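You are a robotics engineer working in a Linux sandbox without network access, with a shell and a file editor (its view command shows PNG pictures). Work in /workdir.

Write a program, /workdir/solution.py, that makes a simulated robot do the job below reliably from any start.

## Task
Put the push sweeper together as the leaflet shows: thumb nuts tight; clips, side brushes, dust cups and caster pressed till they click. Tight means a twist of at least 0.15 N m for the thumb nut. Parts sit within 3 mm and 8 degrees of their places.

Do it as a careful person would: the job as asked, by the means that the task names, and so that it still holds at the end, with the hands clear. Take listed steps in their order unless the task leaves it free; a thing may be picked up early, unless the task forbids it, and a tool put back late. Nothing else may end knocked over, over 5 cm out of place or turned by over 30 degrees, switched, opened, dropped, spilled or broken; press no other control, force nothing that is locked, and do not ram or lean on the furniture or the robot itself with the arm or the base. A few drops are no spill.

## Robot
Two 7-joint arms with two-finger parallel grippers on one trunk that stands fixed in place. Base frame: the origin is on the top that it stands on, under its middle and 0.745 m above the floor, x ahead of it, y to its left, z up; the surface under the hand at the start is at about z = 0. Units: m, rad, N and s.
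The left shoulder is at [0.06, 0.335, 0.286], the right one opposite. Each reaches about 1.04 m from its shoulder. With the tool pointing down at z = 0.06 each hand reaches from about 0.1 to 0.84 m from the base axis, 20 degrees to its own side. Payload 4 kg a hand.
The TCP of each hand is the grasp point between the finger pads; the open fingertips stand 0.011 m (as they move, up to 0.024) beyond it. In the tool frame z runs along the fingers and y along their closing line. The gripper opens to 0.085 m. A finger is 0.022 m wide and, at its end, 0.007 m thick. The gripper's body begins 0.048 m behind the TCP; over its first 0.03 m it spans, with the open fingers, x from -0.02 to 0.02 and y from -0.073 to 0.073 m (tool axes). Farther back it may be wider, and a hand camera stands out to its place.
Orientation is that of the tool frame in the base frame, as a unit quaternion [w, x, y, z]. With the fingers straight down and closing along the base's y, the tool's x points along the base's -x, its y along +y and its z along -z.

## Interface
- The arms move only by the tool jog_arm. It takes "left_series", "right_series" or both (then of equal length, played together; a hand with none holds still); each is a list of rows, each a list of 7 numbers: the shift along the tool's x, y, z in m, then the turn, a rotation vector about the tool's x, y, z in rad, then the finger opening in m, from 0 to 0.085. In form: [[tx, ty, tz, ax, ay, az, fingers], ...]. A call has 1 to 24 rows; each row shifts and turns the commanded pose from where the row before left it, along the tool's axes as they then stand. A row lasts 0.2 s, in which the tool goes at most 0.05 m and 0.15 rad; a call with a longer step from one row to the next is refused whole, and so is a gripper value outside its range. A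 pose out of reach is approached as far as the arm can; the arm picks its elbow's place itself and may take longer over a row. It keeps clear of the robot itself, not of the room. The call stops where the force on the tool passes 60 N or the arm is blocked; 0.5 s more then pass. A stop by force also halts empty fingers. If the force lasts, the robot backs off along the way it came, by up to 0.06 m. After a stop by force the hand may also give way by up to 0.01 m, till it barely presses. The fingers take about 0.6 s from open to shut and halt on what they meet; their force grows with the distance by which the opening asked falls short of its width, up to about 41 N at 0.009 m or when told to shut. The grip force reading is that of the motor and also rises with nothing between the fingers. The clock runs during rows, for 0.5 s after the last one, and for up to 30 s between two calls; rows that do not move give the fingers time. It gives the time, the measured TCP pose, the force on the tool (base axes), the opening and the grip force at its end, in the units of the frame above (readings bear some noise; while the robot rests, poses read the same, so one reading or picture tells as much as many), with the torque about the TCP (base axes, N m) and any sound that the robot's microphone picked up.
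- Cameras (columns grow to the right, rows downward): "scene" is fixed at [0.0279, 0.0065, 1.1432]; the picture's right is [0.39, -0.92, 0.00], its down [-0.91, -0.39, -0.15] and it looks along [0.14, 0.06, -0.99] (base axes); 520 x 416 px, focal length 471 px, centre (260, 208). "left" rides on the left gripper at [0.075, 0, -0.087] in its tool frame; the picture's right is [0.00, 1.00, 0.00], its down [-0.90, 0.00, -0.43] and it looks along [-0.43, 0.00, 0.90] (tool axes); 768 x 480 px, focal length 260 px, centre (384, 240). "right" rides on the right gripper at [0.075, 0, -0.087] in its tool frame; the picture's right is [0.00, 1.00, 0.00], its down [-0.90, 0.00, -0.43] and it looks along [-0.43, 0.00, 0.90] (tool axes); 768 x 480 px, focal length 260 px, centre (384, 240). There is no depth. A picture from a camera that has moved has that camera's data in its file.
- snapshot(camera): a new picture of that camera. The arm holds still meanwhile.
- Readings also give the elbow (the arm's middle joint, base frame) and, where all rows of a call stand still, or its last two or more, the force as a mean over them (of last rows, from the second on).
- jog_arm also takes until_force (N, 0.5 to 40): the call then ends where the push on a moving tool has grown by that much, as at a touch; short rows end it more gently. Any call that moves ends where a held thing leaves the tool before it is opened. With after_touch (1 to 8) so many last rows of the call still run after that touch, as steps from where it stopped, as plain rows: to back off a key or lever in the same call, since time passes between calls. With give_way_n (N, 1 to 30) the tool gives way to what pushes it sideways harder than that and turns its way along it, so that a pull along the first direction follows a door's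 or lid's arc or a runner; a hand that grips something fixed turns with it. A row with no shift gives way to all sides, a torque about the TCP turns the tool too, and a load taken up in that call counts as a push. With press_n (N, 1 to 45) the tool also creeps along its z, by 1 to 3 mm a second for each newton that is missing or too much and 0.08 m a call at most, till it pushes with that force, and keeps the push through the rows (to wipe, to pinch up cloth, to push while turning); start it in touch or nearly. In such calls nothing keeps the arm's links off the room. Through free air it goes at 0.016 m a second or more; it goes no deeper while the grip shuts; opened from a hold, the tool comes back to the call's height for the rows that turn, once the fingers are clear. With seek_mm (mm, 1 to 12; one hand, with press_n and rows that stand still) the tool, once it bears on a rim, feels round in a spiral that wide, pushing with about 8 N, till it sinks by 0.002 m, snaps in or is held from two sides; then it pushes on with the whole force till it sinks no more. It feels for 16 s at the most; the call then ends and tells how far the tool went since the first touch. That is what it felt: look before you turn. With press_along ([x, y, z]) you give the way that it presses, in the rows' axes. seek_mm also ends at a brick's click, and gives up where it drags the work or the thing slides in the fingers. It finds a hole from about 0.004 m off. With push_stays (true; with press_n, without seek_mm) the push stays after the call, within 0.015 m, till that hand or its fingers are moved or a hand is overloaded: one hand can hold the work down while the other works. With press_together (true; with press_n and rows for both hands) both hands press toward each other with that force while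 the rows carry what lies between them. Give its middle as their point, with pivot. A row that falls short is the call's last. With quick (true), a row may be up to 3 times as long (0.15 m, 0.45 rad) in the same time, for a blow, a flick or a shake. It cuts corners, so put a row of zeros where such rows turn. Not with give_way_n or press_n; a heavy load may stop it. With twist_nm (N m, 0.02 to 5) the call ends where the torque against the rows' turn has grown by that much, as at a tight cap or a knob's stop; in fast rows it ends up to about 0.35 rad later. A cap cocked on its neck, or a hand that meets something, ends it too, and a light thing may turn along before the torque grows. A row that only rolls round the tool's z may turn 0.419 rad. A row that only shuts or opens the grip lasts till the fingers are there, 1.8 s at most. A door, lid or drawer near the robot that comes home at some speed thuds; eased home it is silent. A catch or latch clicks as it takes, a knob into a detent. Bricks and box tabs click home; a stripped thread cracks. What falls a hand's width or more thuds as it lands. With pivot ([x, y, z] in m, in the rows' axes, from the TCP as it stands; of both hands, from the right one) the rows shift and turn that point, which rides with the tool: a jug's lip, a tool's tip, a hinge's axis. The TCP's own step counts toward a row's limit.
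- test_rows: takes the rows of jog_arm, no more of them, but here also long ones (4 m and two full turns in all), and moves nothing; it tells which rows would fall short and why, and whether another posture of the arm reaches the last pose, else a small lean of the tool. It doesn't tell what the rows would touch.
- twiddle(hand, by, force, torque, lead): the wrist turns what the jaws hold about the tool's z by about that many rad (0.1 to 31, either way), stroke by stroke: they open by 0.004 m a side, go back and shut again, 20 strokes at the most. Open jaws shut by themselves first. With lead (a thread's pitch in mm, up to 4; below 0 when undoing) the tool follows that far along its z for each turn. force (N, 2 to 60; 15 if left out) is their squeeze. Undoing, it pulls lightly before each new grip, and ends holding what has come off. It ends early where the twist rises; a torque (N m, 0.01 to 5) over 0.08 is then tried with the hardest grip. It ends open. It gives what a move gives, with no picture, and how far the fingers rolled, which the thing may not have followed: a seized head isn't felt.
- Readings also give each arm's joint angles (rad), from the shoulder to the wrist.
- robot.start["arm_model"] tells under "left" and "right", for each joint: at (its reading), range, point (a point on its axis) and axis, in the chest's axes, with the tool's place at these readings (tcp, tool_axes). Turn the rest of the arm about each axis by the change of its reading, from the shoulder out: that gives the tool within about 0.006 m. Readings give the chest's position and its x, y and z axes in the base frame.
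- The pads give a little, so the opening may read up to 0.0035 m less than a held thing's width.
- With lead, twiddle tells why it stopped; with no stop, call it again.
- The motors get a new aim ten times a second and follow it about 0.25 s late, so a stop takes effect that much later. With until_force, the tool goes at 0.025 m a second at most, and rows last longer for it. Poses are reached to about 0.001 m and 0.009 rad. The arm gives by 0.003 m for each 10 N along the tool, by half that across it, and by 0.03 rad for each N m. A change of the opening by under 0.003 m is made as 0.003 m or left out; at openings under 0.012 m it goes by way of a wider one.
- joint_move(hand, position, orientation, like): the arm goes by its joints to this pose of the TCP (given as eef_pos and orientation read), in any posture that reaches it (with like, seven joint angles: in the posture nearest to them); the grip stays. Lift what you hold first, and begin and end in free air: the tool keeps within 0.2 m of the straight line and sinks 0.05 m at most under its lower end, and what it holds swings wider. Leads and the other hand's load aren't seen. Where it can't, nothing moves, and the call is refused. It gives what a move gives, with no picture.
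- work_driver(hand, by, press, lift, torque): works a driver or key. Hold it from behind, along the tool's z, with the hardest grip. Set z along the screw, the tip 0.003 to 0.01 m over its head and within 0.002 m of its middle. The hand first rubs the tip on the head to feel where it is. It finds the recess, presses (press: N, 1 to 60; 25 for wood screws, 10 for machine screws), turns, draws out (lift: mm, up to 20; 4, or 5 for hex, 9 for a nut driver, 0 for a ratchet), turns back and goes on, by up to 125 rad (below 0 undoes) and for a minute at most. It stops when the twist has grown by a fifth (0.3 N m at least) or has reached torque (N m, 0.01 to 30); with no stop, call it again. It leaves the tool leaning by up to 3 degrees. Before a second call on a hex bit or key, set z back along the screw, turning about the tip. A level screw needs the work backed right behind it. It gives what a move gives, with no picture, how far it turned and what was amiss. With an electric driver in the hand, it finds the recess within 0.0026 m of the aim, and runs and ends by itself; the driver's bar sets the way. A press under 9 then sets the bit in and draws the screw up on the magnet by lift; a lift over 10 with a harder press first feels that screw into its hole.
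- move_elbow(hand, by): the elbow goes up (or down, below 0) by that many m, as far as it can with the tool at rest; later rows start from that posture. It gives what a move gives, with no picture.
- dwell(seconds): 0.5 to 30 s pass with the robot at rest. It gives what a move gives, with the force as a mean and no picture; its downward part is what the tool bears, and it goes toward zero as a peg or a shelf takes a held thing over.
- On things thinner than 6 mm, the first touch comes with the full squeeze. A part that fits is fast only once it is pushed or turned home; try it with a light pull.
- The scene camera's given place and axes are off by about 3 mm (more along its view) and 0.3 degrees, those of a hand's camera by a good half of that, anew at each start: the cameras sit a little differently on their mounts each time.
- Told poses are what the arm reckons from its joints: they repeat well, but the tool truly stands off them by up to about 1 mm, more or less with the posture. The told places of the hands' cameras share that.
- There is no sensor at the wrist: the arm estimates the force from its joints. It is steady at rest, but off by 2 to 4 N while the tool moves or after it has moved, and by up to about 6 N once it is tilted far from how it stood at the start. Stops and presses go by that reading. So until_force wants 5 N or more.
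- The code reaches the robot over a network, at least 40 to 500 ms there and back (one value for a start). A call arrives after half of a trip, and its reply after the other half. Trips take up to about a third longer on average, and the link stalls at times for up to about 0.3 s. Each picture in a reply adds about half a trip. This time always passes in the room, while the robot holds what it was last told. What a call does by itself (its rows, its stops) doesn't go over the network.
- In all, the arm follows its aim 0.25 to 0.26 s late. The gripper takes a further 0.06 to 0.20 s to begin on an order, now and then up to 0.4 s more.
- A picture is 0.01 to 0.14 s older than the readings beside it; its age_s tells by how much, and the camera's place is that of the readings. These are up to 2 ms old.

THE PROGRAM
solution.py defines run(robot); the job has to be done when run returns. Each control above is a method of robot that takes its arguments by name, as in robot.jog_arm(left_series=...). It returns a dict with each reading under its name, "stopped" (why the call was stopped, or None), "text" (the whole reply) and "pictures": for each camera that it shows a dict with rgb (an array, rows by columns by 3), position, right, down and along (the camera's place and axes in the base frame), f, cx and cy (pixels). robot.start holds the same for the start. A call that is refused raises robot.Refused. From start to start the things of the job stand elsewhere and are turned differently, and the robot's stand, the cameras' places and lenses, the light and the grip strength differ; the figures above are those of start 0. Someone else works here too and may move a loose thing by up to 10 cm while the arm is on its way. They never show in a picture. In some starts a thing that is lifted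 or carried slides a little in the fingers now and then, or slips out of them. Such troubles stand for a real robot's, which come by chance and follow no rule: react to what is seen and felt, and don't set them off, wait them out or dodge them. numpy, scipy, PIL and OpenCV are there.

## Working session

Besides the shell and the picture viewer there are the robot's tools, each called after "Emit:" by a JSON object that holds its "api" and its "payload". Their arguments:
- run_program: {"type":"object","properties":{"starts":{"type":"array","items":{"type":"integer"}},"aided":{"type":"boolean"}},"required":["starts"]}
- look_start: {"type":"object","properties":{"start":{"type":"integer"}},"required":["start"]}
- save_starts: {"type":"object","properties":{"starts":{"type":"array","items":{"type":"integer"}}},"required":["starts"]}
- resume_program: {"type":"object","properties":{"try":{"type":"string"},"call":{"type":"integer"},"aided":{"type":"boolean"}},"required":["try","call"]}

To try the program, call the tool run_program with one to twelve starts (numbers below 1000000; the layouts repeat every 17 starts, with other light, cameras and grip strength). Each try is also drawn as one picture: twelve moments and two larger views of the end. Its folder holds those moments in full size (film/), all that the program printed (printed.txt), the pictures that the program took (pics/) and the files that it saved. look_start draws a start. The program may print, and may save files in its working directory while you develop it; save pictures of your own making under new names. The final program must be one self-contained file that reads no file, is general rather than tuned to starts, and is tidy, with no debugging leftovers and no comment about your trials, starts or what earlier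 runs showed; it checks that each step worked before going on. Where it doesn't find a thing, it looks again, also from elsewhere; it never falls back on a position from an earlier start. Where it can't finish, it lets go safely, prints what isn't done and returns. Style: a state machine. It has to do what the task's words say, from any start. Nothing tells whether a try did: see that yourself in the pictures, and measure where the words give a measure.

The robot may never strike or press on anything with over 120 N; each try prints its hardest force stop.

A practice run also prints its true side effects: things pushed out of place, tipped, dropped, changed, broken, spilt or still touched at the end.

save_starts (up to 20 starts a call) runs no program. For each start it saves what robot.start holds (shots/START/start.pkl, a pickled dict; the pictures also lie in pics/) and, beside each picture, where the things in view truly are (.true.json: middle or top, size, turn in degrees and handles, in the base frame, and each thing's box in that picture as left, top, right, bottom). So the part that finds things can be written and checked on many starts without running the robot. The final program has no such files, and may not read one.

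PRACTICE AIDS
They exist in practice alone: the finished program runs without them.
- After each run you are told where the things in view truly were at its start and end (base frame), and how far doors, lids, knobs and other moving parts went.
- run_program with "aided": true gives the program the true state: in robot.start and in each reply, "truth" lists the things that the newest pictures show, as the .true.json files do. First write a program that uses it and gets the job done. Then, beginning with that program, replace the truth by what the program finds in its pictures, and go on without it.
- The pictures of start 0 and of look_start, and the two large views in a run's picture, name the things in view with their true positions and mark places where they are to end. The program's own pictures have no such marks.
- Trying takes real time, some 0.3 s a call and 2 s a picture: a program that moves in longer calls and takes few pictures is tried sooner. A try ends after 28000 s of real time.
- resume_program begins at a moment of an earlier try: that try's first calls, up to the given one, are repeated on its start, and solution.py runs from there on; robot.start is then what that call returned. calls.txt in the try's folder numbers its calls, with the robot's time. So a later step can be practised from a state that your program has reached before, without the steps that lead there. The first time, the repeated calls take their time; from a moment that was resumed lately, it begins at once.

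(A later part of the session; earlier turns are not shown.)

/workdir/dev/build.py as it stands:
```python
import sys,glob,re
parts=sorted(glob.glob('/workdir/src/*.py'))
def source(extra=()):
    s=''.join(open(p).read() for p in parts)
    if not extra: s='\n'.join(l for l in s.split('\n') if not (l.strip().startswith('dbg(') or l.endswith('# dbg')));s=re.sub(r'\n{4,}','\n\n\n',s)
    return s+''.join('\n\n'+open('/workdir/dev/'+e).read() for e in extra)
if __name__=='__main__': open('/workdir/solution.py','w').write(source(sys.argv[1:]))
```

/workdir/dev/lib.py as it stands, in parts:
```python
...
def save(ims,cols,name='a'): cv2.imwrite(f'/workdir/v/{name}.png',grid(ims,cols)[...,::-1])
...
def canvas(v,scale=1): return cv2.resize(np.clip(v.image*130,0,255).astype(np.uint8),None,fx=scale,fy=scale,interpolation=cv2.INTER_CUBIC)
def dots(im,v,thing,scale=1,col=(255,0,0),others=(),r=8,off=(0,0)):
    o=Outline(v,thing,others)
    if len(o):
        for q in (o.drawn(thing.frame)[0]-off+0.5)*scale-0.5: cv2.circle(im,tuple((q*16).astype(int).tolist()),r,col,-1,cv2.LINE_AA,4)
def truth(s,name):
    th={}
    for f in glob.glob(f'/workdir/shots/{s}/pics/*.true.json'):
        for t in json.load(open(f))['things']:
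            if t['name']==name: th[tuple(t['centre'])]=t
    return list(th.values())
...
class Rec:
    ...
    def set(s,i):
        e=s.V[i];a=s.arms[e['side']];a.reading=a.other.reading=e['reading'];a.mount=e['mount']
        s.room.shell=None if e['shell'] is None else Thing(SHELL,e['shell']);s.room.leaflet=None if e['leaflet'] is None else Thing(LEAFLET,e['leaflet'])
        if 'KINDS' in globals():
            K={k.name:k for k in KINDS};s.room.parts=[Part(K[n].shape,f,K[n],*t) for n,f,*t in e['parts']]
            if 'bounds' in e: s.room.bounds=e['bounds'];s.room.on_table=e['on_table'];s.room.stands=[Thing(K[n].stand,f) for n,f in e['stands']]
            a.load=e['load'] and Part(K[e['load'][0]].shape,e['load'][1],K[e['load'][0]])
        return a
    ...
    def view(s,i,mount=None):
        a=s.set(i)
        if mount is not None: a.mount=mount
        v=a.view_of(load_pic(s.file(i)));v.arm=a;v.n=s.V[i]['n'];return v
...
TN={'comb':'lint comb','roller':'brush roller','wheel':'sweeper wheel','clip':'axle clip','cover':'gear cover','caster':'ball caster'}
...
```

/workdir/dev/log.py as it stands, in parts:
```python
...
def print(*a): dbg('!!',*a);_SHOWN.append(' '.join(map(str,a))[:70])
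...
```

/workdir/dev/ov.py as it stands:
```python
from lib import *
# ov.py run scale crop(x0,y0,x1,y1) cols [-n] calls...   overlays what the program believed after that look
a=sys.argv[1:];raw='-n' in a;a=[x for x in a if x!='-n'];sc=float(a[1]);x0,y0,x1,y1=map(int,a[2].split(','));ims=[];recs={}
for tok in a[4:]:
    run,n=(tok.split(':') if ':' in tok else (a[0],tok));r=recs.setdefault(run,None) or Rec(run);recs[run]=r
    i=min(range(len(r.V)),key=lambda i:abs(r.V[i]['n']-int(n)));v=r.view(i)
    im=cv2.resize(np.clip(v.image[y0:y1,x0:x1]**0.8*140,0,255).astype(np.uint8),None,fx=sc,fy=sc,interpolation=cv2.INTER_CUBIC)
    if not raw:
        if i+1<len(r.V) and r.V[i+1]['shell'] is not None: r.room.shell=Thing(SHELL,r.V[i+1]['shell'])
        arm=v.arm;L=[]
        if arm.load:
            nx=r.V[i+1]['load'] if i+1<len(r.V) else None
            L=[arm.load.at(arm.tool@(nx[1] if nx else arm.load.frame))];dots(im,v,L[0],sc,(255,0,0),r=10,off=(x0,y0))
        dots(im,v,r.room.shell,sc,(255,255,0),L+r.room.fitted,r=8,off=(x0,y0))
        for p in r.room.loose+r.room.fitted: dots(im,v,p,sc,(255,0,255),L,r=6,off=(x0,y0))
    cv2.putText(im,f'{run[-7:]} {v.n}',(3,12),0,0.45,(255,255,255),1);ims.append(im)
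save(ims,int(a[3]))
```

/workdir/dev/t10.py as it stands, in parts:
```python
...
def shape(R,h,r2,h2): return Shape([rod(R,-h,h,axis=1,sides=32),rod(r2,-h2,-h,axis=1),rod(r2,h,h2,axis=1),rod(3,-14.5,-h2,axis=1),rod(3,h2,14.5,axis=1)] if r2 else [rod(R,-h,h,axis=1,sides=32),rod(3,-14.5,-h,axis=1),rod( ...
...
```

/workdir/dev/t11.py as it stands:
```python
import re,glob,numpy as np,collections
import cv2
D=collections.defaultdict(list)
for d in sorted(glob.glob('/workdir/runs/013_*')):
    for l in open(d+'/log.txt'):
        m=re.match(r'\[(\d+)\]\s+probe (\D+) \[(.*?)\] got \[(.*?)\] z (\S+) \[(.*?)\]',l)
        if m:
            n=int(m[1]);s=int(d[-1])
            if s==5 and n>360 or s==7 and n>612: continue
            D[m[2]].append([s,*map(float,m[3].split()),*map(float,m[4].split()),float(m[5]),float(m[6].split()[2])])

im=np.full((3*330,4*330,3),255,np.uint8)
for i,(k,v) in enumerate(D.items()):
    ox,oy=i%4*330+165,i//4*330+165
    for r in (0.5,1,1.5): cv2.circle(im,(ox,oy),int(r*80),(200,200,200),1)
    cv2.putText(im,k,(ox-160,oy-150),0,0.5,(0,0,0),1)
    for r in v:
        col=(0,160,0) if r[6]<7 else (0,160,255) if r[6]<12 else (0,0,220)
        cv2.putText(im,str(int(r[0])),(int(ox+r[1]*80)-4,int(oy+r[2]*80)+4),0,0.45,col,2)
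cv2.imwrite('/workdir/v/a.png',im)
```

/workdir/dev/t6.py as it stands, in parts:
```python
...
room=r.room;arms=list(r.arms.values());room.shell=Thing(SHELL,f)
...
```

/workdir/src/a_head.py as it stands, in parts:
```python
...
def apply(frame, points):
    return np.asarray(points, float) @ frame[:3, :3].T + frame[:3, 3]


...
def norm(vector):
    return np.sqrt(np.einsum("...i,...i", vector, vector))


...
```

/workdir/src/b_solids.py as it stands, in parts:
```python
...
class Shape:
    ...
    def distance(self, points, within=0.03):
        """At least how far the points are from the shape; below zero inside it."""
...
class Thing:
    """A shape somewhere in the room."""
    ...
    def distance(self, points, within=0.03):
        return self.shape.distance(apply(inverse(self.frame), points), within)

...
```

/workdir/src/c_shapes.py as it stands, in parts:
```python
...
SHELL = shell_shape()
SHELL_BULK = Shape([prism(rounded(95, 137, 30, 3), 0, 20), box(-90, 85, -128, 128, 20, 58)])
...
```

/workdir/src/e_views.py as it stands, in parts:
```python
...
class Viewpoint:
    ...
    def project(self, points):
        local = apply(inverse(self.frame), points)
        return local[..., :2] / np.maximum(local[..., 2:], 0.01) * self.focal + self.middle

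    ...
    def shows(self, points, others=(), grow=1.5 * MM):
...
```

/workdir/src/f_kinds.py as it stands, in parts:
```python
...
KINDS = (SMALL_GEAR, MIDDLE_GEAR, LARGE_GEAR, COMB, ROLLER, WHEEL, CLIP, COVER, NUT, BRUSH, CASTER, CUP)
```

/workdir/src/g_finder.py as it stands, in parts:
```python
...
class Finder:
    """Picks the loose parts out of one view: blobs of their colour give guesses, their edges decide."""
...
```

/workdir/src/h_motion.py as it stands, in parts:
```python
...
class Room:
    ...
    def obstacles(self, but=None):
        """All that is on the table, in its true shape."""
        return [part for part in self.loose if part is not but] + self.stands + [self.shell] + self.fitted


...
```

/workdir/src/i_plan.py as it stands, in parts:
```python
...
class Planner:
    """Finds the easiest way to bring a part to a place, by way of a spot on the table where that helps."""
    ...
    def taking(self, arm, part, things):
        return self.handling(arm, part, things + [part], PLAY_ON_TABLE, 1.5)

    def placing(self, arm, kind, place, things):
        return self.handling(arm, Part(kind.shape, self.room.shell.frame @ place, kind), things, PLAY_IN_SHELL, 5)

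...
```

View /workdir/v/a.png

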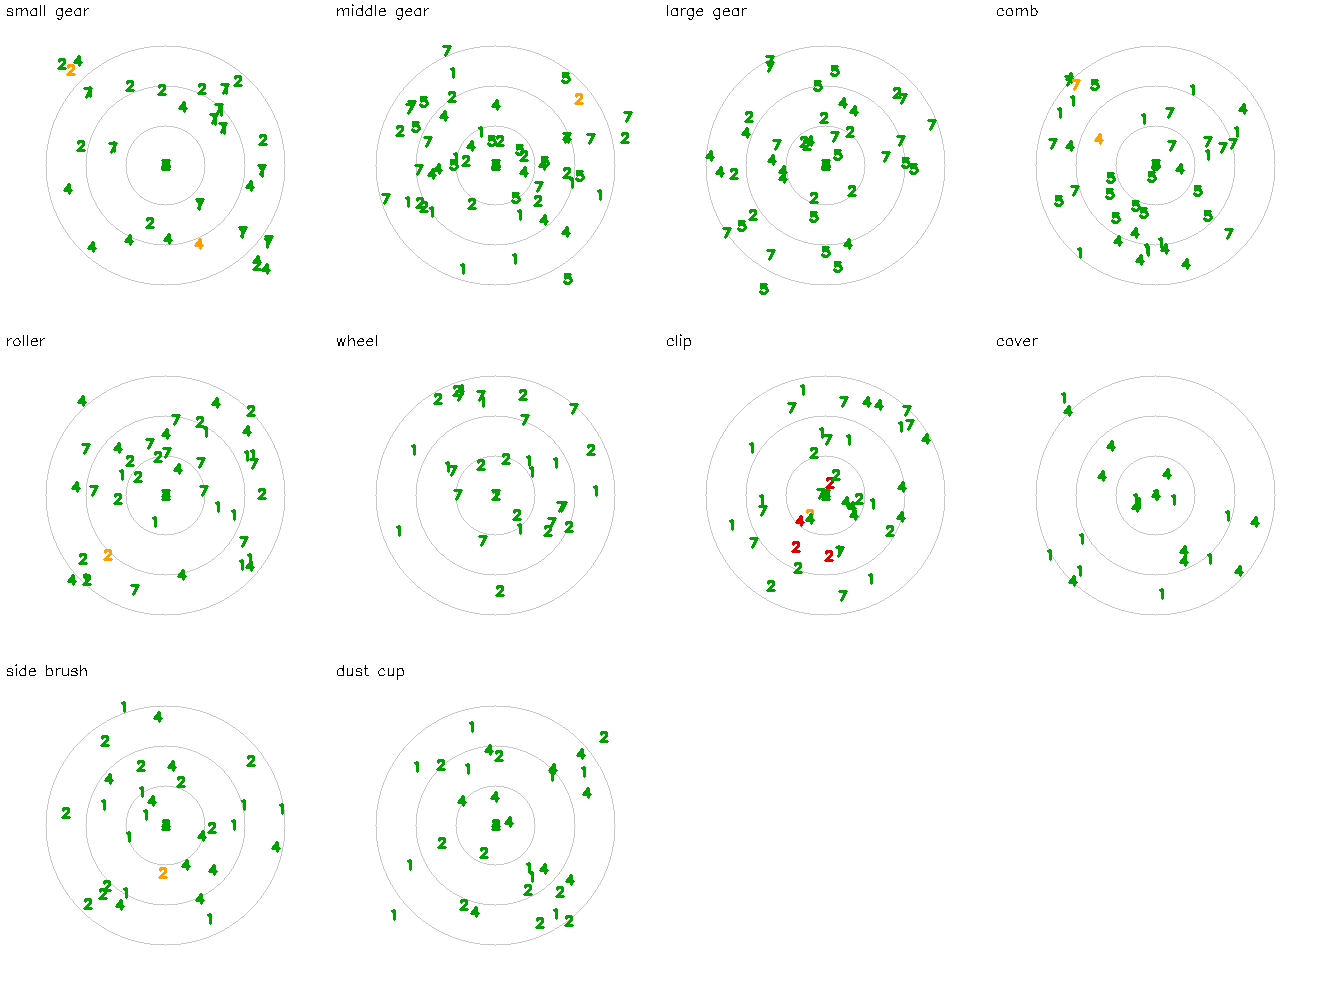

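```bash
cd /workdir; cat >> dev/t11.py <<'E'
for k,v in D.items():
    v=np.array(v);print(k)
    for s in sorted(set(v[:,0])):
        w=v[v[:,0]==s];w=w[np.argsort(np.hypot(w[:,1],w[:,2]))]
        print('  ',int(s),' '.join(f'{np.hypot(r[1],r[2]):.1f}:{r[5]:.1f}/{r[6]:.0f}' for r in w))
E
python dev/t11.py | cut -c1-200
```

```text
small gear
   1 0.0:-3.1/1 0.0:-2.4/1 0.7:-3.0/0 0.7:-2.5/1 0.8:-3.6/0 0.9:-3.0/1 1.0:-3.6/2 1.2:-2.5/1 1.2:-2.7/0 1.3:-3.2/1 1.3:-3.2/1 1.6:-3.4/2
   2 0.0:-2.9/1 0.0:-3.8/0 0.8:-4.1/-0 0.9:-3.2/1 1.0:-1.5/-0 1.1:-3.3/0 1.1:-2.4/-1 1.3:0.4/5 1.4:-3.5/1 1.7:1.0/7 1.7:-3.0/-0 1.8:0.3/5
   4 0.0:-2.5/1 0.0:-3.1/0 0.8:-1.8/2 0.9:-3.3/1 1.0:-3.2/1 1.1:-0.2/7 1.1:-2.8/-0 1.3:-3.1/1 1.4:-1.6/5 1.7:-0.8/6 1.7:-3.1/1 1.8:-0.1/7
   5 0.0:-2.8/2
   7 0.0:-3.8/-0 0.0:-3.4/1 0.7:-3.2/-0 0.7:-3.9/-0 0.8:-3.3/0 0.9:-3.5/-1 1.0:-3.3/-0 1.2:-2.6/0 1.2:-3.3/-0 1.3:-2.6/-1 1.3:-3.5/2 1.6:-2.5/-0
middle gear
   1 0.0:-2.8/-0 0.0:-3.7/-0 0.4:-2.9/-1 0.5:-2.9/0 0.7:-2.8/-0 1.0:-2.7/-0 1.0:-2.7/0 1.2:-3.0/0 1.2:-3.6/0 1.3:-2.4/-1 1.4:-4.0/0 1.4:-1.0/4
   2 0.0:-2.6/2 0.0:-1.7/4 0.3:-1.7/2 0.4:-2.1/5 0.4:-1.2/4 0.6:-1.8/4 0.7:-1.6/1 0.9:-1.3/4 1.0:-3.4/0 1.0:-2.6/1 1.1:-2.6/1 1.3:-2.9/1 1.3:0.2/8 1.7:0.4/6
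   4 0.0:-3.2/0 0.0:-2.6/0 0.4:-3.4/0 0.4:-3.6/-0 0.6:-3.4/0 0.7:-2.9/0 0.8:-3.1/-1 0.8:-3.6/-0 0.9:-3.7/-0 0.9:-2.8/0 0.9:-2.9/0 1.2:-2.5/0
   5 0.0:-3.0/0 0.0:-3.2/-1 0.3:-3.2/2 0.3:-3.4/1 0.5:-3.3/0 0.5:-2.7/1 0.6:-3.4/1 1.1:-2.8/1 1.1:-4.1/0 1.2:-3.0/-0 1.4:-4.7/1 1.7:-2.6/1
   7 0.0:-3.1/0 0.6:-3.4/-0 0.9:-3.2/1 0.9:-2.6/1 1.0:-3.6/-1 1.2:-3.4/-0 1.3:-3.6/-1 1.3:-2.9/0 1.4:-3.7/2 1.5:-2.4/1 1.8:-3.2/0
large gear
   1 0.0:-3.5/0
   2 0.0:-3.5/2 0.0:-3.1/2 0.3:-2.7/1 0.4:-4.1/1 0.4:-2.9/1 0.5:-3.5/1 0.5:-3.5/1 0.6:-2.8/1 1.1:-2.9/3 1.1:-2.9/0 1.2:-2.5/1 1.3:-4.0/1
   4 0.0:-2.8/-1 0.4:-3.3/1 0.5:-2.7/1 0.6:-2.9/0 0.7:-4.0/0 0.8:-2.9/1 0.8:-3.7/1 1.0:-3.3/0 1.1:-2.8/-0 1.3:-3.5/2 1.4:-3.3/1
   5 0.0:-2.1/-1 0.0:-2.3/0 0.2:-3.1/-2 0.7:-3.5/-1 1.0:-3.2/-2 1.0:-2.7/-0 1.1:-2.8/-1 1.1:-3.8/-0 1.2:-3.6/-2 1.3:-2.5/-2 1.3:-2.8/-2 1.7:-3.1/-2
   7 0.0:-4.2/0 0.4:-3.7/-2 0.7:-3.0/1 0.8:-3.4/-0 1.0:-2.6/-1 1.3:-3.0/0 1.3:-4.2/-2 1.4:-0.5/3 1.4:-3.1/-1 1.5:-1.6/5 1.5:-2.8/-2
comb
   1 0.0:-3.2/-1 0.6:-3.4/-2 0.7:-1.9/-2 1.0:-0.6/6 1.0:-3.5/-1 1.1:-1.9/1 1.1:-0.5/4 1.1:-1.5/2 1.3:-2.4/-1 1.4:-2.7/-1 1.5:-0.7/5
   4 0.0:-3.0/-0 0.3:-2.4/-2 0.8:0.5/8 0.9:-4.1/1 1.1:-3.6/-1 1.1:-2.7/0 1.1:-3.0/-0 1.2:-3.5/-0 1.3:-3.4/1 1.3:-3.6/1 1.5:-0.4/6
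   5 0.0:-3.2/-1 0.2:-3.7/-1 0.6:-3.0/-1 0.6:-3.6/-1 0.6:-1.4/0 0.6:-1.9/-1 0.7:-2.8/-2 0.8:-3.2/-2 0.9:-1.2/3 1.2:-2.1/-1 1.3:-3.3/-2
   7 0.0:-2.2/-1 0.3:-2.9/-0 0.7:-2.5/0 0.7:-2.8/-0 0.9:-2.4/0 1.0:-2.8/0 1.1:-3.1/-0 1.3:-3.5/-1 1.3:-3.1/0 1.4:-0.4/8 1.5:-2.9/-1
roller
   1 0.0:-3.0/1 0.4:-2.0/0 0.6:-1.8/3 0.7:-2.2/0 0.9:-2.1/-0 0.9:-2.6/-0 1.1:-2.8/-2 1.2:-3.4/-1 1.3:-2.2/1 1.3:-2.1/-0 1.5:-1.9/0
   2 0.0:-3.8/0 0.4:-1.7/4 0.5:-3.3/1 0.6:-3.1/0 0.6:-1.1/4 1.0:-3.4/1 1.0:-0.9/8 1.2:-2.8/4 1.3:-2.9/3 1.5:-2.6/0 1.5:-3.1/2
   4 0.0:-2.7/-0 0.4:-3.1/1 0.8:-3.6/2 0.8:-2.4/0 1.0:-3.4/2 1.1:-2.4/4 1.3:-3.6/1 1.3:-2.9/-0 1.4:-3.7/0 1.6:-2.3/5 1.6:-2.9/1
   7 0.0:-3.2/1 0.5:-2.7/2 0.5:-2.9/0 0.6:-2.9/0 0.7:-2.9/0 0.9:-2.4/1 0.9:-3.3/1 1.1:-3.4/2 1.2:-2.3/1 1.2:-2.7/2 1.2:-3.4/2
wheel
   1 0.0:-2.3/-0 0.5:-2.7/-1 0.5:-2.8/-1 0.6:-3.4/-1 0.7:-2.8/-1 0.8:-2.8/-1 1.2:-2.8/-1 1.2:-2.3/-2 1.3:-3.4/-1 1.3:-3.4/-1 1.4:-2.4/2
   2 0.0:-3.3/0 0.0:-2.7/-1 0.4:-3.4/2 0.4:-3.2/-1 0.5:-3.6/0 0.8:-1.8/-0 1.0:-3.9/1 1.2:-2.7/0 1.3:-2.5/1 1.3:-3.0/-0 1.4:-3.2/0 1.4:-3.1/-0
   7 0.0:-3.1/2 0.0:-2.9/1 0.5:-3.0/1 0.6:-3.1/2 0.6:-3.1/2 0.8:-2.3/1 0.8:-3.5/1 0.9:-3.0/2 1.0:-2.8/1 1.2:-2.7/1 1.3:-3.2/1 1.5:-2.9/1
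clip
   1 0.0:-3.8/0 0.6:-3.6/0 0.7:-3.4/0 0.7:-2.6/0 0.8:-3.6/0 0.8:-2.6/0 1.1:-3.1/1 1.2:-3.7/1 1.2:-1.9/0 1.3:-2.5/1 1.3:-2.5/0
   2 0.0:-2.1/4 0.2:-6.2/25 0.3:-3.1/2 0.3:1.2/11 0.4:-2.9/5 0.5:-2.3/2 0.7:4.0/32 0.8:2.1/48 0.9:-2.9/1 1.0:-1.6/7 1.3:-3.3/1
   4 0.0:-3.9/1 0.3:-3.5/-0 0.4:-3.1/0 0.4:-3.7/0 0.4:-2.5/1 0.5:1.5/14 1.0:-3.4/-0 1.0:-2.3/-1 1.3:-3.3/1 1.3:-3.5/1 1.4:-2.8/0
   7 0.0:-3.7/0 0.1:-4.1/1 0.7:-3.3/2 0.7:-3.2/1 0.8:-4.3/2 1.1:-3.0/2 1.2:-3.1/2 1.2:-2.8/2 1.3:-3.2/2 1.4:-3.0/1 1.5:-2.9/3
cover
   1 0.0:-2.8/-1 0.2:-3.5/-0 0.2:-2.8/-0 0.3:-2.8/-0 0.9:-2.9/-0 1.0:-2.3/0 1.1:-3.1/-1 1.2:-3.4/1 1.3:-2.6/-0 1.5:-2.6/1 1.7:-3.1/-1
   4 0.0:-3.7/-1 0.3:-3.0/-0 0.3:-3.1/1 0.7:-2.5/0 0.8:-3.1/0 0.8:-2.6/0 0.9:-3.5/-1 1.3:-2.5/1 1.4:-2.9/-0 1.5:-2.4/1 1.5:-3.2/-0
side brush
   1 0.0:-2.5/-1 0.0:-2.4/0 0.3:-2.6/-1 0.5:-3.1/-0 0.5:-2.2/-1 0.8:-3.3/-1 0.8:-3.3/-1 1.0:-4.0/0 1.0:-3.2/-1 1.3:-3.1/0 1.5:-3.5/-1 1.6:-2.3/-0
   2 0.0:-3.6/2 0.0:-2.7/2 0.6:-2.3/2 0.6:-3.2/2 0.6:-2.2/8 0.8:-1.8/5 1.1:-1.7/4 1.2:-4.4/2 1.3:-1.3/6 1.3:-1.4/5 1.3:-3.7/3 1.4:-1.6/4
   4 0.0:-3.2/1 0.0:-2.2/1 0.3:-2.8/0 0.5:-2.9/1 0.6:-3.7/1 0.7:-3.7/0 0.8:-3.0/1 0.9:-2.7/1 1.0:-3.4/-0 1.2:-3.7/1 1.3:-2.8/0 1.4:-2.5/0
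dust cup
   1 0.0:-3.5/1 0.7:-3.0/2 0.8:-3.5/1 0.8:-4.2/2 0.9:-4.5/0 1.2:-3.0/0 1.2:-2.2/1 1.3:-4.5/1 1.3:-4.5/0 1.4:-3.5/1 1.7:-3.2/2
   2 0.0:-3.4/0 0.4:-2.8/0 0.7:-2.3/-1 0.9:-2.7/1 0.9:-2.6/0 1.0:-3.1/0 1.1:-3.2/2 1.2:-3.8/1 1.4:-3.0/-1 1.5:-2.8/-0 1.7:-2.7/0
   4 0.0:-3.3/0 0.2:-2.7/1 0.3:-2.7/1 0.5:-2.4/1 0.8:-4.1/1 0.9:-2.9/0 1.0:-2.9/-0 1.1:-3.0/-0 1.2:-2.9/0 1.2:-2.9/0 1.4:-2.7/0
```

```bash
cd /workdir; python - <<'E'
import pickle,glob,re
for d in sorted(glob.glob('runs/013_*')):
    L=pickle.load(open(d+'/log.pkl','rb'));plans=[(int(m[1]),m[2]) for l in open(d+'/log.txt') if (m:=re.match(r'\[(\d+)\] PLAN (\D+?) (left|right)',l))]
    out=[]
    for i,(c,a,r) in enumerate(L['calls']):
        h=[l for l in r['text'].split('\n') if 'heard' in l]
        if h or (r['stopped'] and 'changed by' not in r['stopped']): out.append(f"{i+1} {[p for n,p in plans if n<=i][-1]} {c[:5]}{a.get('press_n','')} {h and h[0][7:] or ''} {(r['stopped'] or '')[-28:]}")
    print(d[-6:],' | '.join(out))
print(L['calls'][612][2]); 
E
```

```text
start1 260 large gear jog_a  pose is now the measured one | 468 wheel jog_a  pose is now the measured one | 524 clip jog_a15 snap  | 608 thumb nut twidd  rose to the torque asked for | 693 side brush jog_a25 snap 
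start2 570 thumb nut twidd  the grip shut on nothing | 632 side brush jog_a25 snap  | 657 side brush jog_a25 snap  | 714 dust cup jog_a25 snap 
start4 496 clip jog_a35 snap  | 613 thumb nut twidd  rose to the torque asked for | 637 thumb nut twidd  the grip shut on nothing | 757 side brush jog_a25 snap 
start5 58 small gear joint  pose is now the measured one | 634 side brush jog_a  pose is now the measured one
start7 264 large gear jog_a  pose is now the measured one | 532 clip jog_a25 snap  | 558 cover jog_a  pose is now the measured one | 581 thumb nut twidd  the grip shut on nothing | 613 thumb nut twidd  rose to the torque asked for | 782 dust cup jog_a  pose is now the measured one
{'stopped': 'the twist at the wrist rose to the torque asked for', 'text': 'time: 1354.6\nleft_eef_pos: [0.2589, 0.445, 0.4993]\nleft_orientation: [0.001, 0.966, 0.259, 0.002]\nleft_wrist_force: [-0.1, -0.5, 0.3]\nleft_mean force: [-0.08, -0.56, 0.28]\nleft_moment: [-0.06, 0.0, -0.05]\nleft_width: 0.0853\nleft_finger_force: 0.0\nleft_joint angles: [-0.503, -0.159, 0.023, 1.381, 0.0, 1.916, 0.003]\nleft_elbow: [-0.001, 0.303, 0.7011]\nright_eef_pos: [0.293, 0.1419, 0.0675]\nright_orientation: [-0.029, 0.977, -0.213, 0.008]\nright_wrist_force: [0.0, 0.6, 0.1]\nright_mean force: [-0.01, 0.58, 0.16]\nright_moment: [0.02, 0.09, -0.11]\nright_width: 0.0376\nright_finger_force: 0.0\nright_joint angles: [1.243, 0.744, 0.215, 1.613, -0.213, 0.749, -1.365]\nright_elbow: [0.1568, -0.0609, 0.595]\nchest position: [-0.0002, -0.0001, 0.2858]\nchest axes: [[1.0, 0.0, 0.0], [0.0, 1.0, 0.0], [0.0, 0.0, 1.0]]\nfingers rolled: 7.557\nstrokes: 5\nstopped: the twist at the wrist rose to the torque asked for', 'time': 1354.6, 'left_eef_pos': [0.2589, 0.445, 0.4993], 'left_orientation': [0.001, 0.966, 0.259, 0.002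], 'left_wrist_force': [-0.1, -0.5, 0.3], 'left_mean force': [-0.08, -0.56, 0.28], 'left_moment': [-0.06, 0.0, -0.05], 'left_width': 0.0853, 'left_finger_force': 0.0, 'left_joint angles': [-0.503, -0.159, 0.023, 1.381, 0.0, 1.916, 0.003], 'left_elbow': [-0.001, 0.303, 0.7011], 'right_eef_pos': [0.293, 0.1419, 0.0675], 'right_orientation': [-0.029, 0.977, -0.213, 0.008], 'right_wrist_force': [0.0, 0.6, 0.1], 'right_mean force': [-0.01, 0.58, 0.16], 'right_moment': [0.02, 0.09, -0.11], 'right_width': 0.0376, 'right_finger_force': 0.0, 'right_joint angles': [1.243, 0.744, 0.215, 1.613, -0.213, 0.749, -1.365], 'right_elbow': [0.1568, -0.0609, 0.595], 'chest position': [-0.0002, -0.0001, 0.2858], 'chest axes': [[1.0, 0.0, 0.0], [0.0, 1.0, 0.0], [0.0, 0.0, 1.0]], 'fingers rolled': 7.557, 'strokes': 5}
```

```bash
cd /workdir/dev; cat t6.py | head -40; cat > t12.py <<'E'
from lib import *
import re
K={k.name:k for k in KINDS}
for d in sorted(glob.glob('/workdir/runs/013_*')):
    r=Rec(d.split('/')[-1])
    for l in open(d+'/log.txt'):
        m=re.match(r'\[(\d+)\] !! setback: no grasp on the (.*) can',l)
        if not m: continue
        n=int(m[1]);kind=K[m[2]]
        if d[-1]=='5' and n>420 or d[-1]=='7' and n>612: continue
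        i=min([i for i,e in enumerate(r.V) if e['n']>n] or [len(r.V)-1]);r.set(i);room=r.room;arms=list(r.arms.values());P=Planner(room,arms)
        for a in arms:a.load=None
        used=[p.frame for p in room.parts if p.fitted and p.kind is kind]
        places=[p for p in kind.places if all(norm(p[:3,3]-u[:3,3])>0.01 for u in used)]
        print(d[-6:],n,kind.name,'placing',[round(float(P.placing(a,kind,p,room.obstacles()).min()),1) for a in arms for p in places])
        for p in room.loose:
            if p.kind is kind: print('     ',round(p.score,2),round(p.seen_from,2),p.centre,'up',p.frame[2,2].round(1),'taking',[round(float(P.taking(a,p,room.obstacles(but=p)).min()),1) for a in arms],'free',[round(float(P.taking(a,p,[]).min()),1) for a in arms], 'near',[(q.kind.name,round(q.score,2)) for q in room.loose if q is not p and q.distance(p.corners).min()<0.02])
E
python t12.py
```

```text
from lib import *
import lib;lib.dbg=lambda *a:None
r=Rec(f'010_start{sys.argv[1]}');mounts={}
for side in ('left','right'):
    idx=[i for i,e in enumerate(r.V) if e['side']==side][4:];vs=[r.view(i) for i in idx];f,a=find_shell(vs);mounts[side],f,ag=calibrate(vs,Thing(SHELL,f),np.eye(4))
vs=[r.view(i,mounts[r.V[i]['side']]) for i in range(2,len(r.V))]
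room=r.room;arms=list(r.arms.values());room.shell=Thing(SHELL,f)
for a in arms: room.widen(a.chain.shoulder,0.1)
room.widen(np.zeros(3),0.2);room.widen(room.leaflet.corners,0)
sc=Scout(room,arms);sc.stake_out(room.shell);pl=Planner(room,arms)
for v in vs: sc.notice(v)
0 and print([(p.kind.name,round(p.score,2)) for p in sorted(room.parts,key=lambda p:KINDS.index(p.kind))])
for kind in KINDS:
    places=list(kind.places);staged=False
    while places:
        parts=sorted((p for p in room.loose if p.kind is kind),key=lambda p:-Scout.trust(p))[:len(places)]
        t=time.time();plan=parts and pl.best(parts,places,not staged)
        if not plan or plan.cost>3:
            for p in parts: print('   take',p.centre,round(p.score,2),[pl.taking(a,p,room.obstacles(but=p)).min().round(2) for a in arms])
            for q in places: print('   place',[pl.placing(a,kind,q,room.obstacles()).min().round(2) for a in arms])
        if not plan: print(kind.name,'NONE');break
        T=plan.part.frame@plan.grasp;T2=(room.shell.frame if plan.place is not None else np.eye(4))@plan.goal@plan.grasp
        if plan.cost>3: print(kind.name,plan.arm.side,round(plan.cost,2),plan.part.centre[:2],'lean',round(math.acos(-T[2,2])/DEG),round(math.acos(max(-1,min(1,-T2[2,2])))/DEG),'STAGE' if plan.place is None else '',round(time.time()-t,1))
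        room.parts.remove(plan.part);p=plan.part.at(plan.goal);p.fitted=plan.place is not None;room.parts.append(p)
        places=[q for q in places if q is not plan.place];staged=plan.place is None

p=Part(ROLLER.shape,room.shell.frame@ROLLER.places[0],ROLLER)
b=hand_beads(47)
for sp,a in zip(ROLLING,range(-50,51,10)):
    T=p.frame@sp@ROLLER.grasps[0];c=apply(T,b[:,:3])
    print(a,[round((t.distance(c)-b[:,3]).min()*1000,1) for t in [room.shell]+[q for q in room.fitted if q.kind is COMB]],end='; ')
start1 529 clip placing [0.4, 0.6]
      0.24 0.78 [ 0.293 -0.345  0.008] up 1.0 taking [inf, inf] free [0.6, 0.2] near []
start1 613 thumb nut placing [0.3, 0.1]
      0.55 0.42 [-0.079 -0.558  0.012] up 0.0 taking [inf, inf] free [inf, inf] near []
      0.5 0.44 [-0.258 -0.105  0.012] up 0.0 taking [inf, inf] free [inf, inf] near []
      0.56 0.42 [-0.069 -0.431  0.012] up 0.0 taking [inf, inf] free [inf, inf] near [('cover', 0.43)]
      0.5 0.44 [-0.063 -0.185  0.012] up 0.0 taking [inf, inf] free [inf, inf] near [('cover', 0.43)]
start1 698 caster placing [0.4, 0.3]
      0.29 0.66 [0.071 0.08  0.011] up 0.0 taking [inf, inf] free [inf, inf] near []
start1 757 dust cup placing [inf, 0.8, inf, 6.0]
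      0.43 0.47 [-0.09  -0.354  0.017] up -1.0 taking [inf, inf] free [inf, inf] near [('cover', 0.43)]
start2 551 cover placing [0.1, 0.4]
      0.37 0.36 [-0.042 -0.342  0.013] up 1.0 taking [inf, inf] free [inf, inf] near []
start2 580 thumb nut placing [0.1, 0.3]
      0.52 0.41 [-0.453 -0.27   0.012] up 0.0 taking [inf, inf] free [inf, inf] near []
      0.33 0.43 [0.451 0.55  0.008] up 1.0 taking [0.2, 2.5] free [0.2, 2.4] near [('side brush', 0.34)]
      0.27 0.36 [ 0.194 -0.219  0.012] up 0.0 taking [inf, inf] free [inf, inf] near [('side brush', 0.25)]
start2 662 caster placing [0.2, 0.3]
      0.34 0.47 [ 0.482 -0.103  0.011] up 0.0 taking [inf, inf] free [2.1, 1.9] near []
      0.52 0.4 [-0.298  0.516  0.011] up 0.0 taking [inf, inf] free [inf, inf] near []
      0.39 0.37 [-0.128  0.643  0.011] up 0.0 taking [inf, inf] free [inf, inf] near []
      0.42 0.37 [-0.201  0.001  0.011] up 0.0 taking [inf, inf] free [inf, inf] near []
      0.49 0.45 [-0.405 -0.307  0.011] up 0.0 taking [inf, inf] free [inf, inf] near []
      0.37 0.38 [-0.07  -0.015  0.011] up 0.0 taking [inf, inf] free [inf, inf] near []
      0.18 0.76 [0.516 0.369 0.011] up 0.0 taking [inf, inf] free [inf, inf] near []
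      0.34 0.37 [ 0.065 -0.004  0.011] up 0.0 taking [inf, inf] free [inf, inf] near []
start2 719 dust cup placing [inf, inf, 0.8, inf]
      0.34 0.78 [0.29  0.54  0.017] up 1.0 taking [0.1, inf] free [0.1, inf] near []
      0.45 0.38 [-0.35  -0.063  0.017] up -1.0 taking [inf, inf] free [inf, inf] near []
start4 304 large gear placing [0.2, 0.3]
      0.51 0.72 [ 0.046 -0.461  0.019] up 1.0 taking [inf, inf] free [inf, inf] near []
start4 442 wheel placing [0.3, 0.4, 0.2, 0.4]
      0.56 0.35 [ 0.067 -0.038  0.033] up 1.0 taking [inf, inf] free [inf, inf] near []
start4 527 clip placing [0.3, 0.3]
      0.19 0.54 [ 0.396 -0.195  0.008] up -1.0 taking [inf, inf] free [inf, inf] near []
start4 762 caster placing [0.1, 0.1]
      0.36 0.39 [ 0.568 -0.315  0.011] up 0.0 taking [inf, inf] free [inf, inf] near [('dust cup', 0.26)]
      0.25 0.6 [0.179 0.325 0.011] up 0.0 taking [inf, inf] free [inf, inf] near []
start4 822 dust cup placing [inf, 0.4, inf, 1.1]
      0.26 0.75 [ 0.597 -0.296  0.017] up 1.0 taking [1.5, 0.3] free [1.5, 0.3] near [('caster', 0.36)]
      0.49 0.38 [-0.042 -0.185  0.017] up -1.0 taking [inf, inf] free [inf, inf] near [('cover', 0.42)]
      0.38 0.44 [ 0.484 -0.483  0.017] up 1.0 taking [inf, inf] free [1.6, 0.6] near [('wheel', 0.19), ('wheel', 0.2)]
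start7 198 middle gear placing [0.2, 0.4]
      0.25 0.76 [ 0.093 -0.003  0.01 ] up 1.0 taking [inf, inf] free [3.1, 3.1] near [('wheel', 0.31)]
start7 537 clip placing [0.8, 0.3]
      0.23 0.72 [0.007 0.252 0.008] up 1.0 taking [inf, inf] free [inf, inf] near [('small gear', 0.48)]
```

```bash
cd /workdir; ls runs/013_start1 | head; ls runs/013_start1/pics | head -8; ls shots/1/pics; cd dev; python - <<'E'
from lib import *
for s in range(17):
    c={k.name:len(truth(s,TN.get(k.name,k.name))) for k in KINDS}
    print(s,{k:len([x for x in KINDS if x.name==k][0].places)-v for k,v in c.items() if v!=len([x for x in KINDS if x.name==k][0].places)})
print(json.load(open(glob.glob('/workdir/shots/1/pics/*scene.true.json')[0]))['things'][:2])
print({t['name'] for f in glob.glob('/workdir/shots/*/pics/*.true.json') for t in json.load(open(f))['things']})
E
```

```text
calls.txt
film
film.png
log.pkl
log.txt
pics
printed.txt
solution.py
000_left.json
000_left.png
000_right.json
000_right.png
000_scene.json
000_scene.png
009_left.json
009_left.png
000_left.json
000_left.png
000_left.true.json
000_right.json
000_right.png
000_right.true.json
000_scene.json
000_scene.png
000_scene.true.json
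0 {'clip': 1, 'thumb nut': 1, 'side brush': 1, 'caster': 1, 'dust cup': 1}
1 {'small gear': 1, 'thumb nut': 2, 'side brush': 1, 'caster': 1}
2 {'large gear': 1, 'thumb nut': 1, 'side brush': 1, 'caster': 1, 'dust cup': 1}
3 {'small gear': 1, 'thumb nut': 1, 'side brush': 1, 'caster': 1, 'dust cup': 1}
4 {'large gear': 1, 'thumb nut': 1, 'side brush': 1, 'caster': 1, 'dust cup': 1}
5 {'clip': 1, 'thumb nut': 1, 'side brush': 1, 'caster': 1, 'dust cup': 1}
6 {'clip': 1, 'thumb nut': 1, 'side brush': 1, 'caster': 1, 'dust cup': 1}
7 {'small gear': 1, 'thumb nut': 1, 'side brush': 1, 'caster': 1, 'dust cup': 1}
8 {'middle gear': 1, 'large gear': 1, 'thumb nut': 1, 'side brush': 1, 'caster': 1}
9 {'clip': 1, 'thumb nut': 1, 'side brush': 1, 'caster': 1, 'dust cup': 1}
10 {'large gear': 1, 'thumb nut': 1, 'side brush': 1, 'caster': 1, 'dust cup': 1}
11 {'small gear': 1, 'thumb nut': 1, 'side brush': 1, 'caster': 1, 'dust cup': 1}
12 {'small gear': 2, 'large gear': 1, 'thumb nut': 1, 'side brush': 2}
13 {'large gear': 1, 'thumb nut': 1, 'side brush': 1, 'caster': 1, 'dust cup': 1}
14 {'large gear': 1, 'thumb nut': 1, 'side brush': 1, 'caster': 1, 'dust cup': 1}
15 {'clip': 1, 'thumb nut': 1, 'side brush': 1, 'caster': 1, 'dust cup': 1}
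16 {'middle gear': 1, 'thumb nut': 1, 'side brush': 1, 'caster': 1, 'dust cup': 1}
[{'name': 'sweeper shell', 'centre': [0.304, -0.167, 0.023], 'size': [0.274, 0.19, 0.046], 'yaw': -88.0, 'tilt': 0, 'foot_top_z': [0.0, 0.047], 'box': [254, 169, 387, 265]}, {'name': 'small gear', 'centre': [0.451, 0.109, 0.01], 'size': [0.027, 0.027, 0.02], 'yaw': 105.0, 'tilt': 0, 'foot_top_z': [0.0, 0.02], 'box': [179, 222, 191, 234]}]
{'lint comb', 'side brush', 'ball caster', 'middle gear', 'leaflet', 'axle clip', 'sweeper shell', 'small gear', 'large gear', 'gear cover', 'dust cup', 'thumb nut', 'sweeper wheel', 'brush roller'}
```

```bash
cd /workdir/dev; cat > t13.py <<'E'
from lib import *
import lib;lib.dbg=lambda *a:None
# detections of the survey views, independent of each other
def work(name):
    r=Rec(name);first=min(i for i,e in enumerate(r.V) if any(p[2] for p in e['parts']) or e['load']);out=[]
    mounts={e['side']:e['mount'] for e in r.V[:first]};shell=r.V[first]['shell']
    for i in range(2,min(first,17)):
        v=r.view(i,mounts[r.V[i]['side']]);r.room.shell=Thing(SHELL,shell);t=time.time()
        for p in Finder(v,[Thing(SHELL_BULK,shell)]).parts(): out.append((i,p.kind.name,p.frame,p.score,p.seen_from))
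    return out
if __name__=='__main__':
    from multiprocessing import Pool
    cv2.setNumThreads(1)
    names=sys.argv[1:];t=time.time()
    pickle.dump(dict(zip(names,Pool(2).map(work,names))),open('/tmp/det.pkl','wb'));print(time.time()-t)
E
OMP_NUM_THREADS=1 OPENBLAS_NUM_THREADS=1 python t13.py 013_start1 013_start2 013_start4 013_start5 013_start7 012_start0 012_start3
cat > t14.py <<'E'
from lib import *
K={k.name:k for k in KINDS}
for name,dets in pickle.load(open('/tmp/det.pkl','rb')).items():
    s=int(name.split('start')[1])%17;cl=[]
    for i,k,f,sc,d in dets:
        c=apply(f,K[k].shape.centre)
        for q in cl:
            if q[0]==k and norm(q[1]-c)<0.01:q[2].append((sc,d));break
        else: cl.append((k,c,[(sc,d)]))
    print(name)
    for k in K:
        T=[np.array(t['centre']) for t in truth(s,TN.get(k,k))]
        print('  ',k[:8].ljust(8),' | '.join(('*' if any(norm(t-q[1])<0.012 for t in T) else '')+f'{len(q[2])}x{max(q[2])[0]:.2f}@{max(q[2])[1]:.2f}' for q in sorted(cl,key=lambda q:-len(q[2])) if q[0]==k),'MISS'*sum(not any(norm(t-q[1])<0.012 and q[0]==k for q in cl) for t in T))
E
python t14.py | cut -c1-150
```

```text
66.49818563461304
013_start1
   small ge *4x0.78@0.42 | 3x0.84@0.42 
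   middle g *3x0.84@0.42 MISS
   large ge *3x0.82@0.40 | *2x0.78@0.41 
   comb     *1x0.67@0.42 | *1x0.64@0.21 
   roller   *2x0.71@0.37 
   wheel    *4x0.77@0.32 | *2x0.72@0.34 | 1x0.37@0.59 | 1x0.56@0.52 | 1x0.55@0.49 
   clip     *6x0.96@0.30 | *2x0.90@0.38 
   cover    *1x0.79@0.51 | 1x0.57@0.55 
   thumb nu 6x0.89@0.36 | 3x0.86@0.31 | 1x0.53@0.56 | 1x0.61@0.34 
   side bru 5x0.93@0.34 | 4x0.90@0.41 | 2x0.49@0.37 MISS
   caster   3x0.41@0.35 | 3x0.66@0.33 | 2x0.35@0.39 | 2x0.39@0.36 | 1x0.65@0.53 | 1x0.39@0.31 | 1x0.44@0.50 | 1x0.37@0.38 
   dust cup *7x0.85@0.34 | *5x0.87@0.36 
013_start2
   small ge *6x0.87@0.43 | *4x0.82@0.39 | 1x0.57@0.36 
   middle g *3x0.86@0.46 | *1x0.85@0.37 
   large ge *5x0.81@0.36 | 3x0.86@0.33 
   comb     *1x0.74@0.37 
   roller    MISS
   wheel    *4x0.70@0.30 | *4x0.75@0.33 | 3x0.58@0.55 | *1x0.43@0.22 
   clip     *8x0.98@0.33 | *2x0.91@0.40 | 1x0.67@0.60 
   cover    1x0.37@0.30 MISS
   thumb nu 7x0.86@0.32 | 1x0.40@0.52 | *1x0.76@0.43 | 1x0.56@0.56 | 1x0.40@0.41 | 1x0.39@0.44 
   side bru 5x0.94@0.33 | *3x0.89@0.42 
   caster   2x0.42@0.44 | 1x0.55@0.51 | 1x0.38@0.42 | 1x0.64@0.43 | 1x0.48@0.38 | 1x0.62@0.32 | 1x0.56@0.35 | 1x0.36@0.58 | 1x0.47@0.34 
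   dust cup 7x0.93@0.44 | *1x0.91@0.34 
013_start4
   small ge *6x0.84@0.31 | *3x0.84@0.47 
   middle g *3x0.84@0.32 | *3x0.85@0.34 
   large ge *2x0.85@0.43 | 2x0.72@0.51 
   comb     *3x0.83@0.38 
   roller   1x0.53@0.39 MISS
   wheel    *2x0.60@0.40 | *1x0.52@0.25 
   clip     *4x0.94@0.35 | *1x0.89@0.32 
   cover    *3x0.94@0.26 | 2x0.65@0.34 | 1x0.48@0.42 
   thumb nu *5x0.82@0.33 | 1x0.51@0.46 
   side bru 6x0.95@0.33 MISS
   caster   3x0.79@0.39 | 2x0.39@0.33 | 2x0.43@0.52 
   dust cup *4x0.88@0.30 | 1x0.83@0.48 | 1x0.44@0.46 
013_start5
   small ge *8x0.82@0.35 | *2x0.71@0.50 
   middle g *3x0.79@0.35 | *3x0.84@0.39 
   large ge *3x0.81@0.41 | *1x0.79@0.37 
   comb     *1x0.75@0.42 
   roller   *3x0.71@0.34 
   wheel    *2x0.73@0.31 | 2x0.51@0.51 | 1x0.44@0.46 | 1x0.44@0.55 | 1x0.44@0.54 | *1x0.77@0.31 | *1x0.39@0.23 
   clip     6x0.92@0.40 | *4x0.82@0.47 | 1x0.46@0.42 | 1x0.35@0.21 
   cover    1x0.72@0.31 | 1x0.45@0.55 MISS
   thumb nu 8x0.81@0.31 | *1x0.77@0.50 | 1x0.63@0.48 | 1x0.39@0.36 
   side bru 5x0.90@0.35 | 2x0.90@0.40 MISS
   caster   2x0.57@0.35 | 1x0.57@0.53 | 1x0.73@0.34 | 1x0.40@0.46 | 1x0.41@0.35 | 1x0.38@0.45 
   dust cup 2x0.86@0.42 | *2x0.92@0.34 | 1x0.42@0.63 | 1x0.35@0.55 
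013_start7
   small ge 8x0.82@0.32 | *8x0.85@0.33 
   middle g *4x0.86@0.33 | *3x0.84@0.45 
   large ge *5x0.83@0.42 | *3x0.80@0.48 
   comb     *1x0.82@0.37 
   roller   *1x0.71@0.38 
   wheel    *2x0.53@0.45 | *2x0.60@0.38 | *2x0.64@0.37 | 1x0.38@0.37 | 1x0.35@0.31 | 1x0.40@0.39 
   clip     *3x0.94@0.37 | *3x0.91@0.39 
   cover    *1x0.82@0.31 
   thumb nu 8x0.81@0.45 | *4x0.99@0.31 | 1x0.53@0.32 | 1x0.49@0.40 | 1x0.37@0.60 
   side bru *5x0.93@0.32 | 2x0.91@0.47 
   caster   4x0.74@0.31 | 1x0.44@0.45 | 1x0.42@0.46 | 1x0.39@0.40 | 1x0.38@0.33 
   dust cup 2x0.89@0.38 | *1x0.88@0.41 | 1x0.45@0.47 
012_start0
   small ge *7x0.85@0.32 | *7x0.85@0.39 | 1x0.48@0.61 
   middle g *5x0.84@0.43 | *1x0.85@0.30 
   large ge *2x0.86@0.35 | *2x0.86@0.31 
   comb     3x0.78@0.36 | *2x0.85@0.38 
   roller   *2x0.71@0.30 
   wheel    *3x0.78@0.32 | *3x0.74@0.32 
   clip     5x0.92@0.23 | *4x0.90@0.43 | 1x0.42@0.63 | 1x0.37@0.34 
   cover    *1x0.72@0.51 | 1x0.45@0.49 
   thumb nu 8x0.86@0.38 | *4x0.88@0.42 | 1x0.46@0.40 | 1x0.42@0.61 | 1x0.46@0.38 
   side bru 4x0.96@0.39 | 1x0.86@0.59 MISS
   caster   5x0.64@0.46 | 1x0.55@0.33 | 1x0.36@0.37 | 1x0.37@0.40 | 1x0.48@0.56 | 1x0.38@0.51 | 1x0.40@0.40 | 1x0.36@0.51 
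   dust cup 7x0.95@0.46 | *3x0.90@0.47 | 1x0.44@0.58 
012_start3
   small ge *6x0.82@0.50 | 3x0.83@0.36 | 1x0.43@0.32 | 1x0.40@0.47 
   middle g *7x0.86@0.34 | *2x0.81@0.51 
   large ge *8x0.86@0.32 | *6x0.84@0.36 
   comb     *1x0.75@0.33 
   roller   *1x0.67@0.37 
   wheel    *4x0.65@0.38 | *2x0.70@0.37 | 1x0.35@0.37 
   clip     *3x0.84@0.40 | *2x0.91@0.43 | 1x0.36@0.39 
   cover     MISS
   thumb nu 5x0.84@0.40 | *5x0.90@0.44 | 1x0.53@0.36 | 1x0.48@0.30 
   side bru 4x0.79@0.33 | 2x0.90@0.34 | *2x0.77@0.23 | 1x0.57@0.49 
   caster   2x0.56@0.18 | 1x0.37@0.54 | 1x0.41@0.46 | 1x0.38@0.49 | 1x0.36@0.51 | 1x0.40@0.31 | 1x0.41@0.31 | 1x0.38@0.39 | 1x0.37@0.61 
   dust cup *4x0.95@0.37 | 3x0.84@0.32 
```

```bash
cd /workdir/dev; cat > t15.py <<'E'
from lib import *
# crops round a true thing in the survey views: t15 name run...
name=sys.argv[1];ims=[];K={k.name:k for k in KINDS}[name];D=pickle.load(open('/tmp/det.pkl','rb'))
for run in sys.argv[2:]:
    r=Rec(run);T=truth(int(run.split('start')[1])%17,TN.get(name,name));c=np.array(T[0]['centre']);n=0
    for i in range(2,17):
        v=r.view(i);
        if n<4 and v.shows(c[None])[0] and norm(c-v.eye)<0.5:
            p=v.project(c).astype(int);R=110;im=np.pad(canvas(v),((R,R),(R,R),(0,0)))[p[1]:p[1]+2*R,p[0]:p[0]+2*R].copy();n+=1
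            for j,k,f,sc,d in D[run]:
                if j==i and k==name: dots(im,v,Thing(K.shape,f),1,(255,0,0),r=6,off=p-R);cv2.putText(im,f'{sc:.2f}',(3,30),0,0.5,(255,255,0),1)
            cv2.putText(im,f'{run[-6:]} {i}',(3,12),0,0.45,(255,255,255),1);ims.append(im)
save(ims,6)
E
python t15.py cover 013_start2 013_start5 012_start3 013_start1; cp ../v/a.png ../v/b.png; python t15.py roller 013_start2 013_start4 013_start5 013_start1
```

```text
(no output)
```

View /workdir/v/b.png

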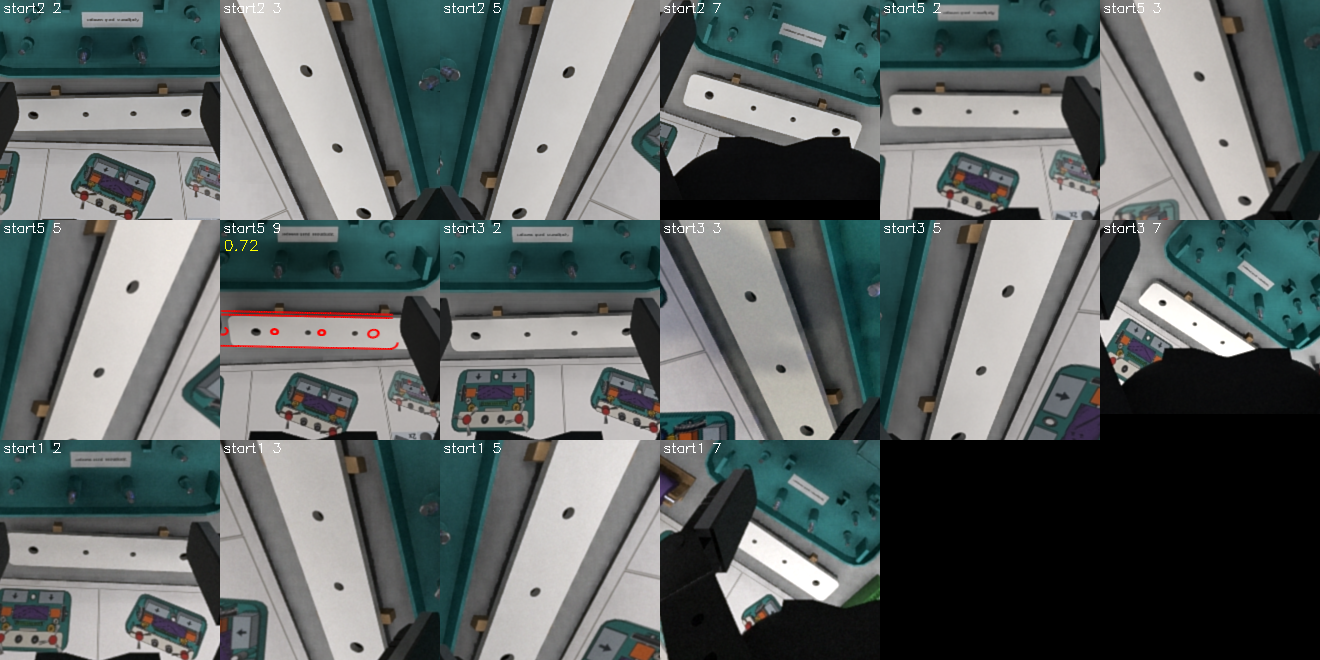

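View /workdir/v/a.png

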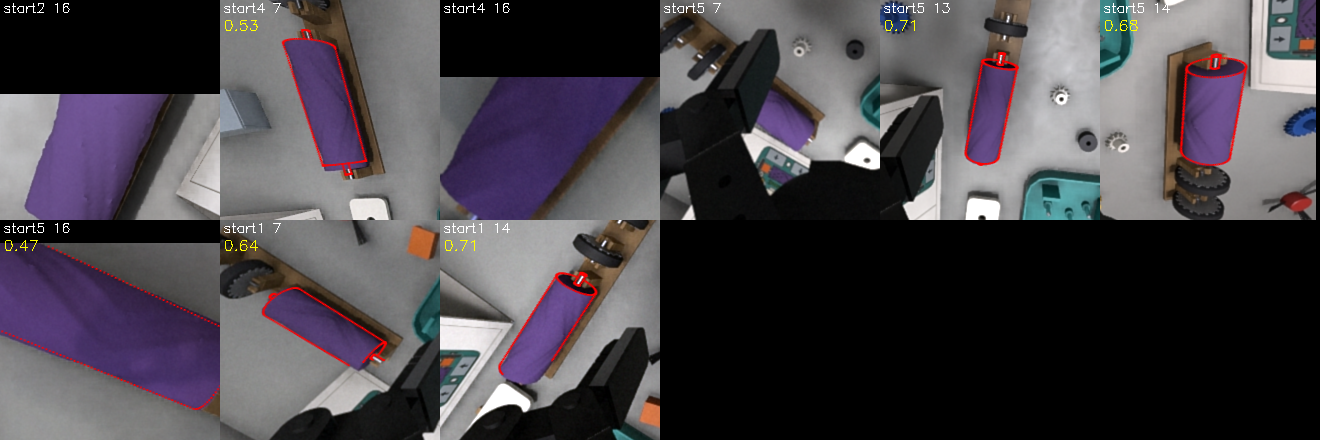

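```bash
cd /workdir/dev; python ov.py 013_start5 1 100,0,668,440 3 347 349 352 357 359 363
```

```text
(no output)
```

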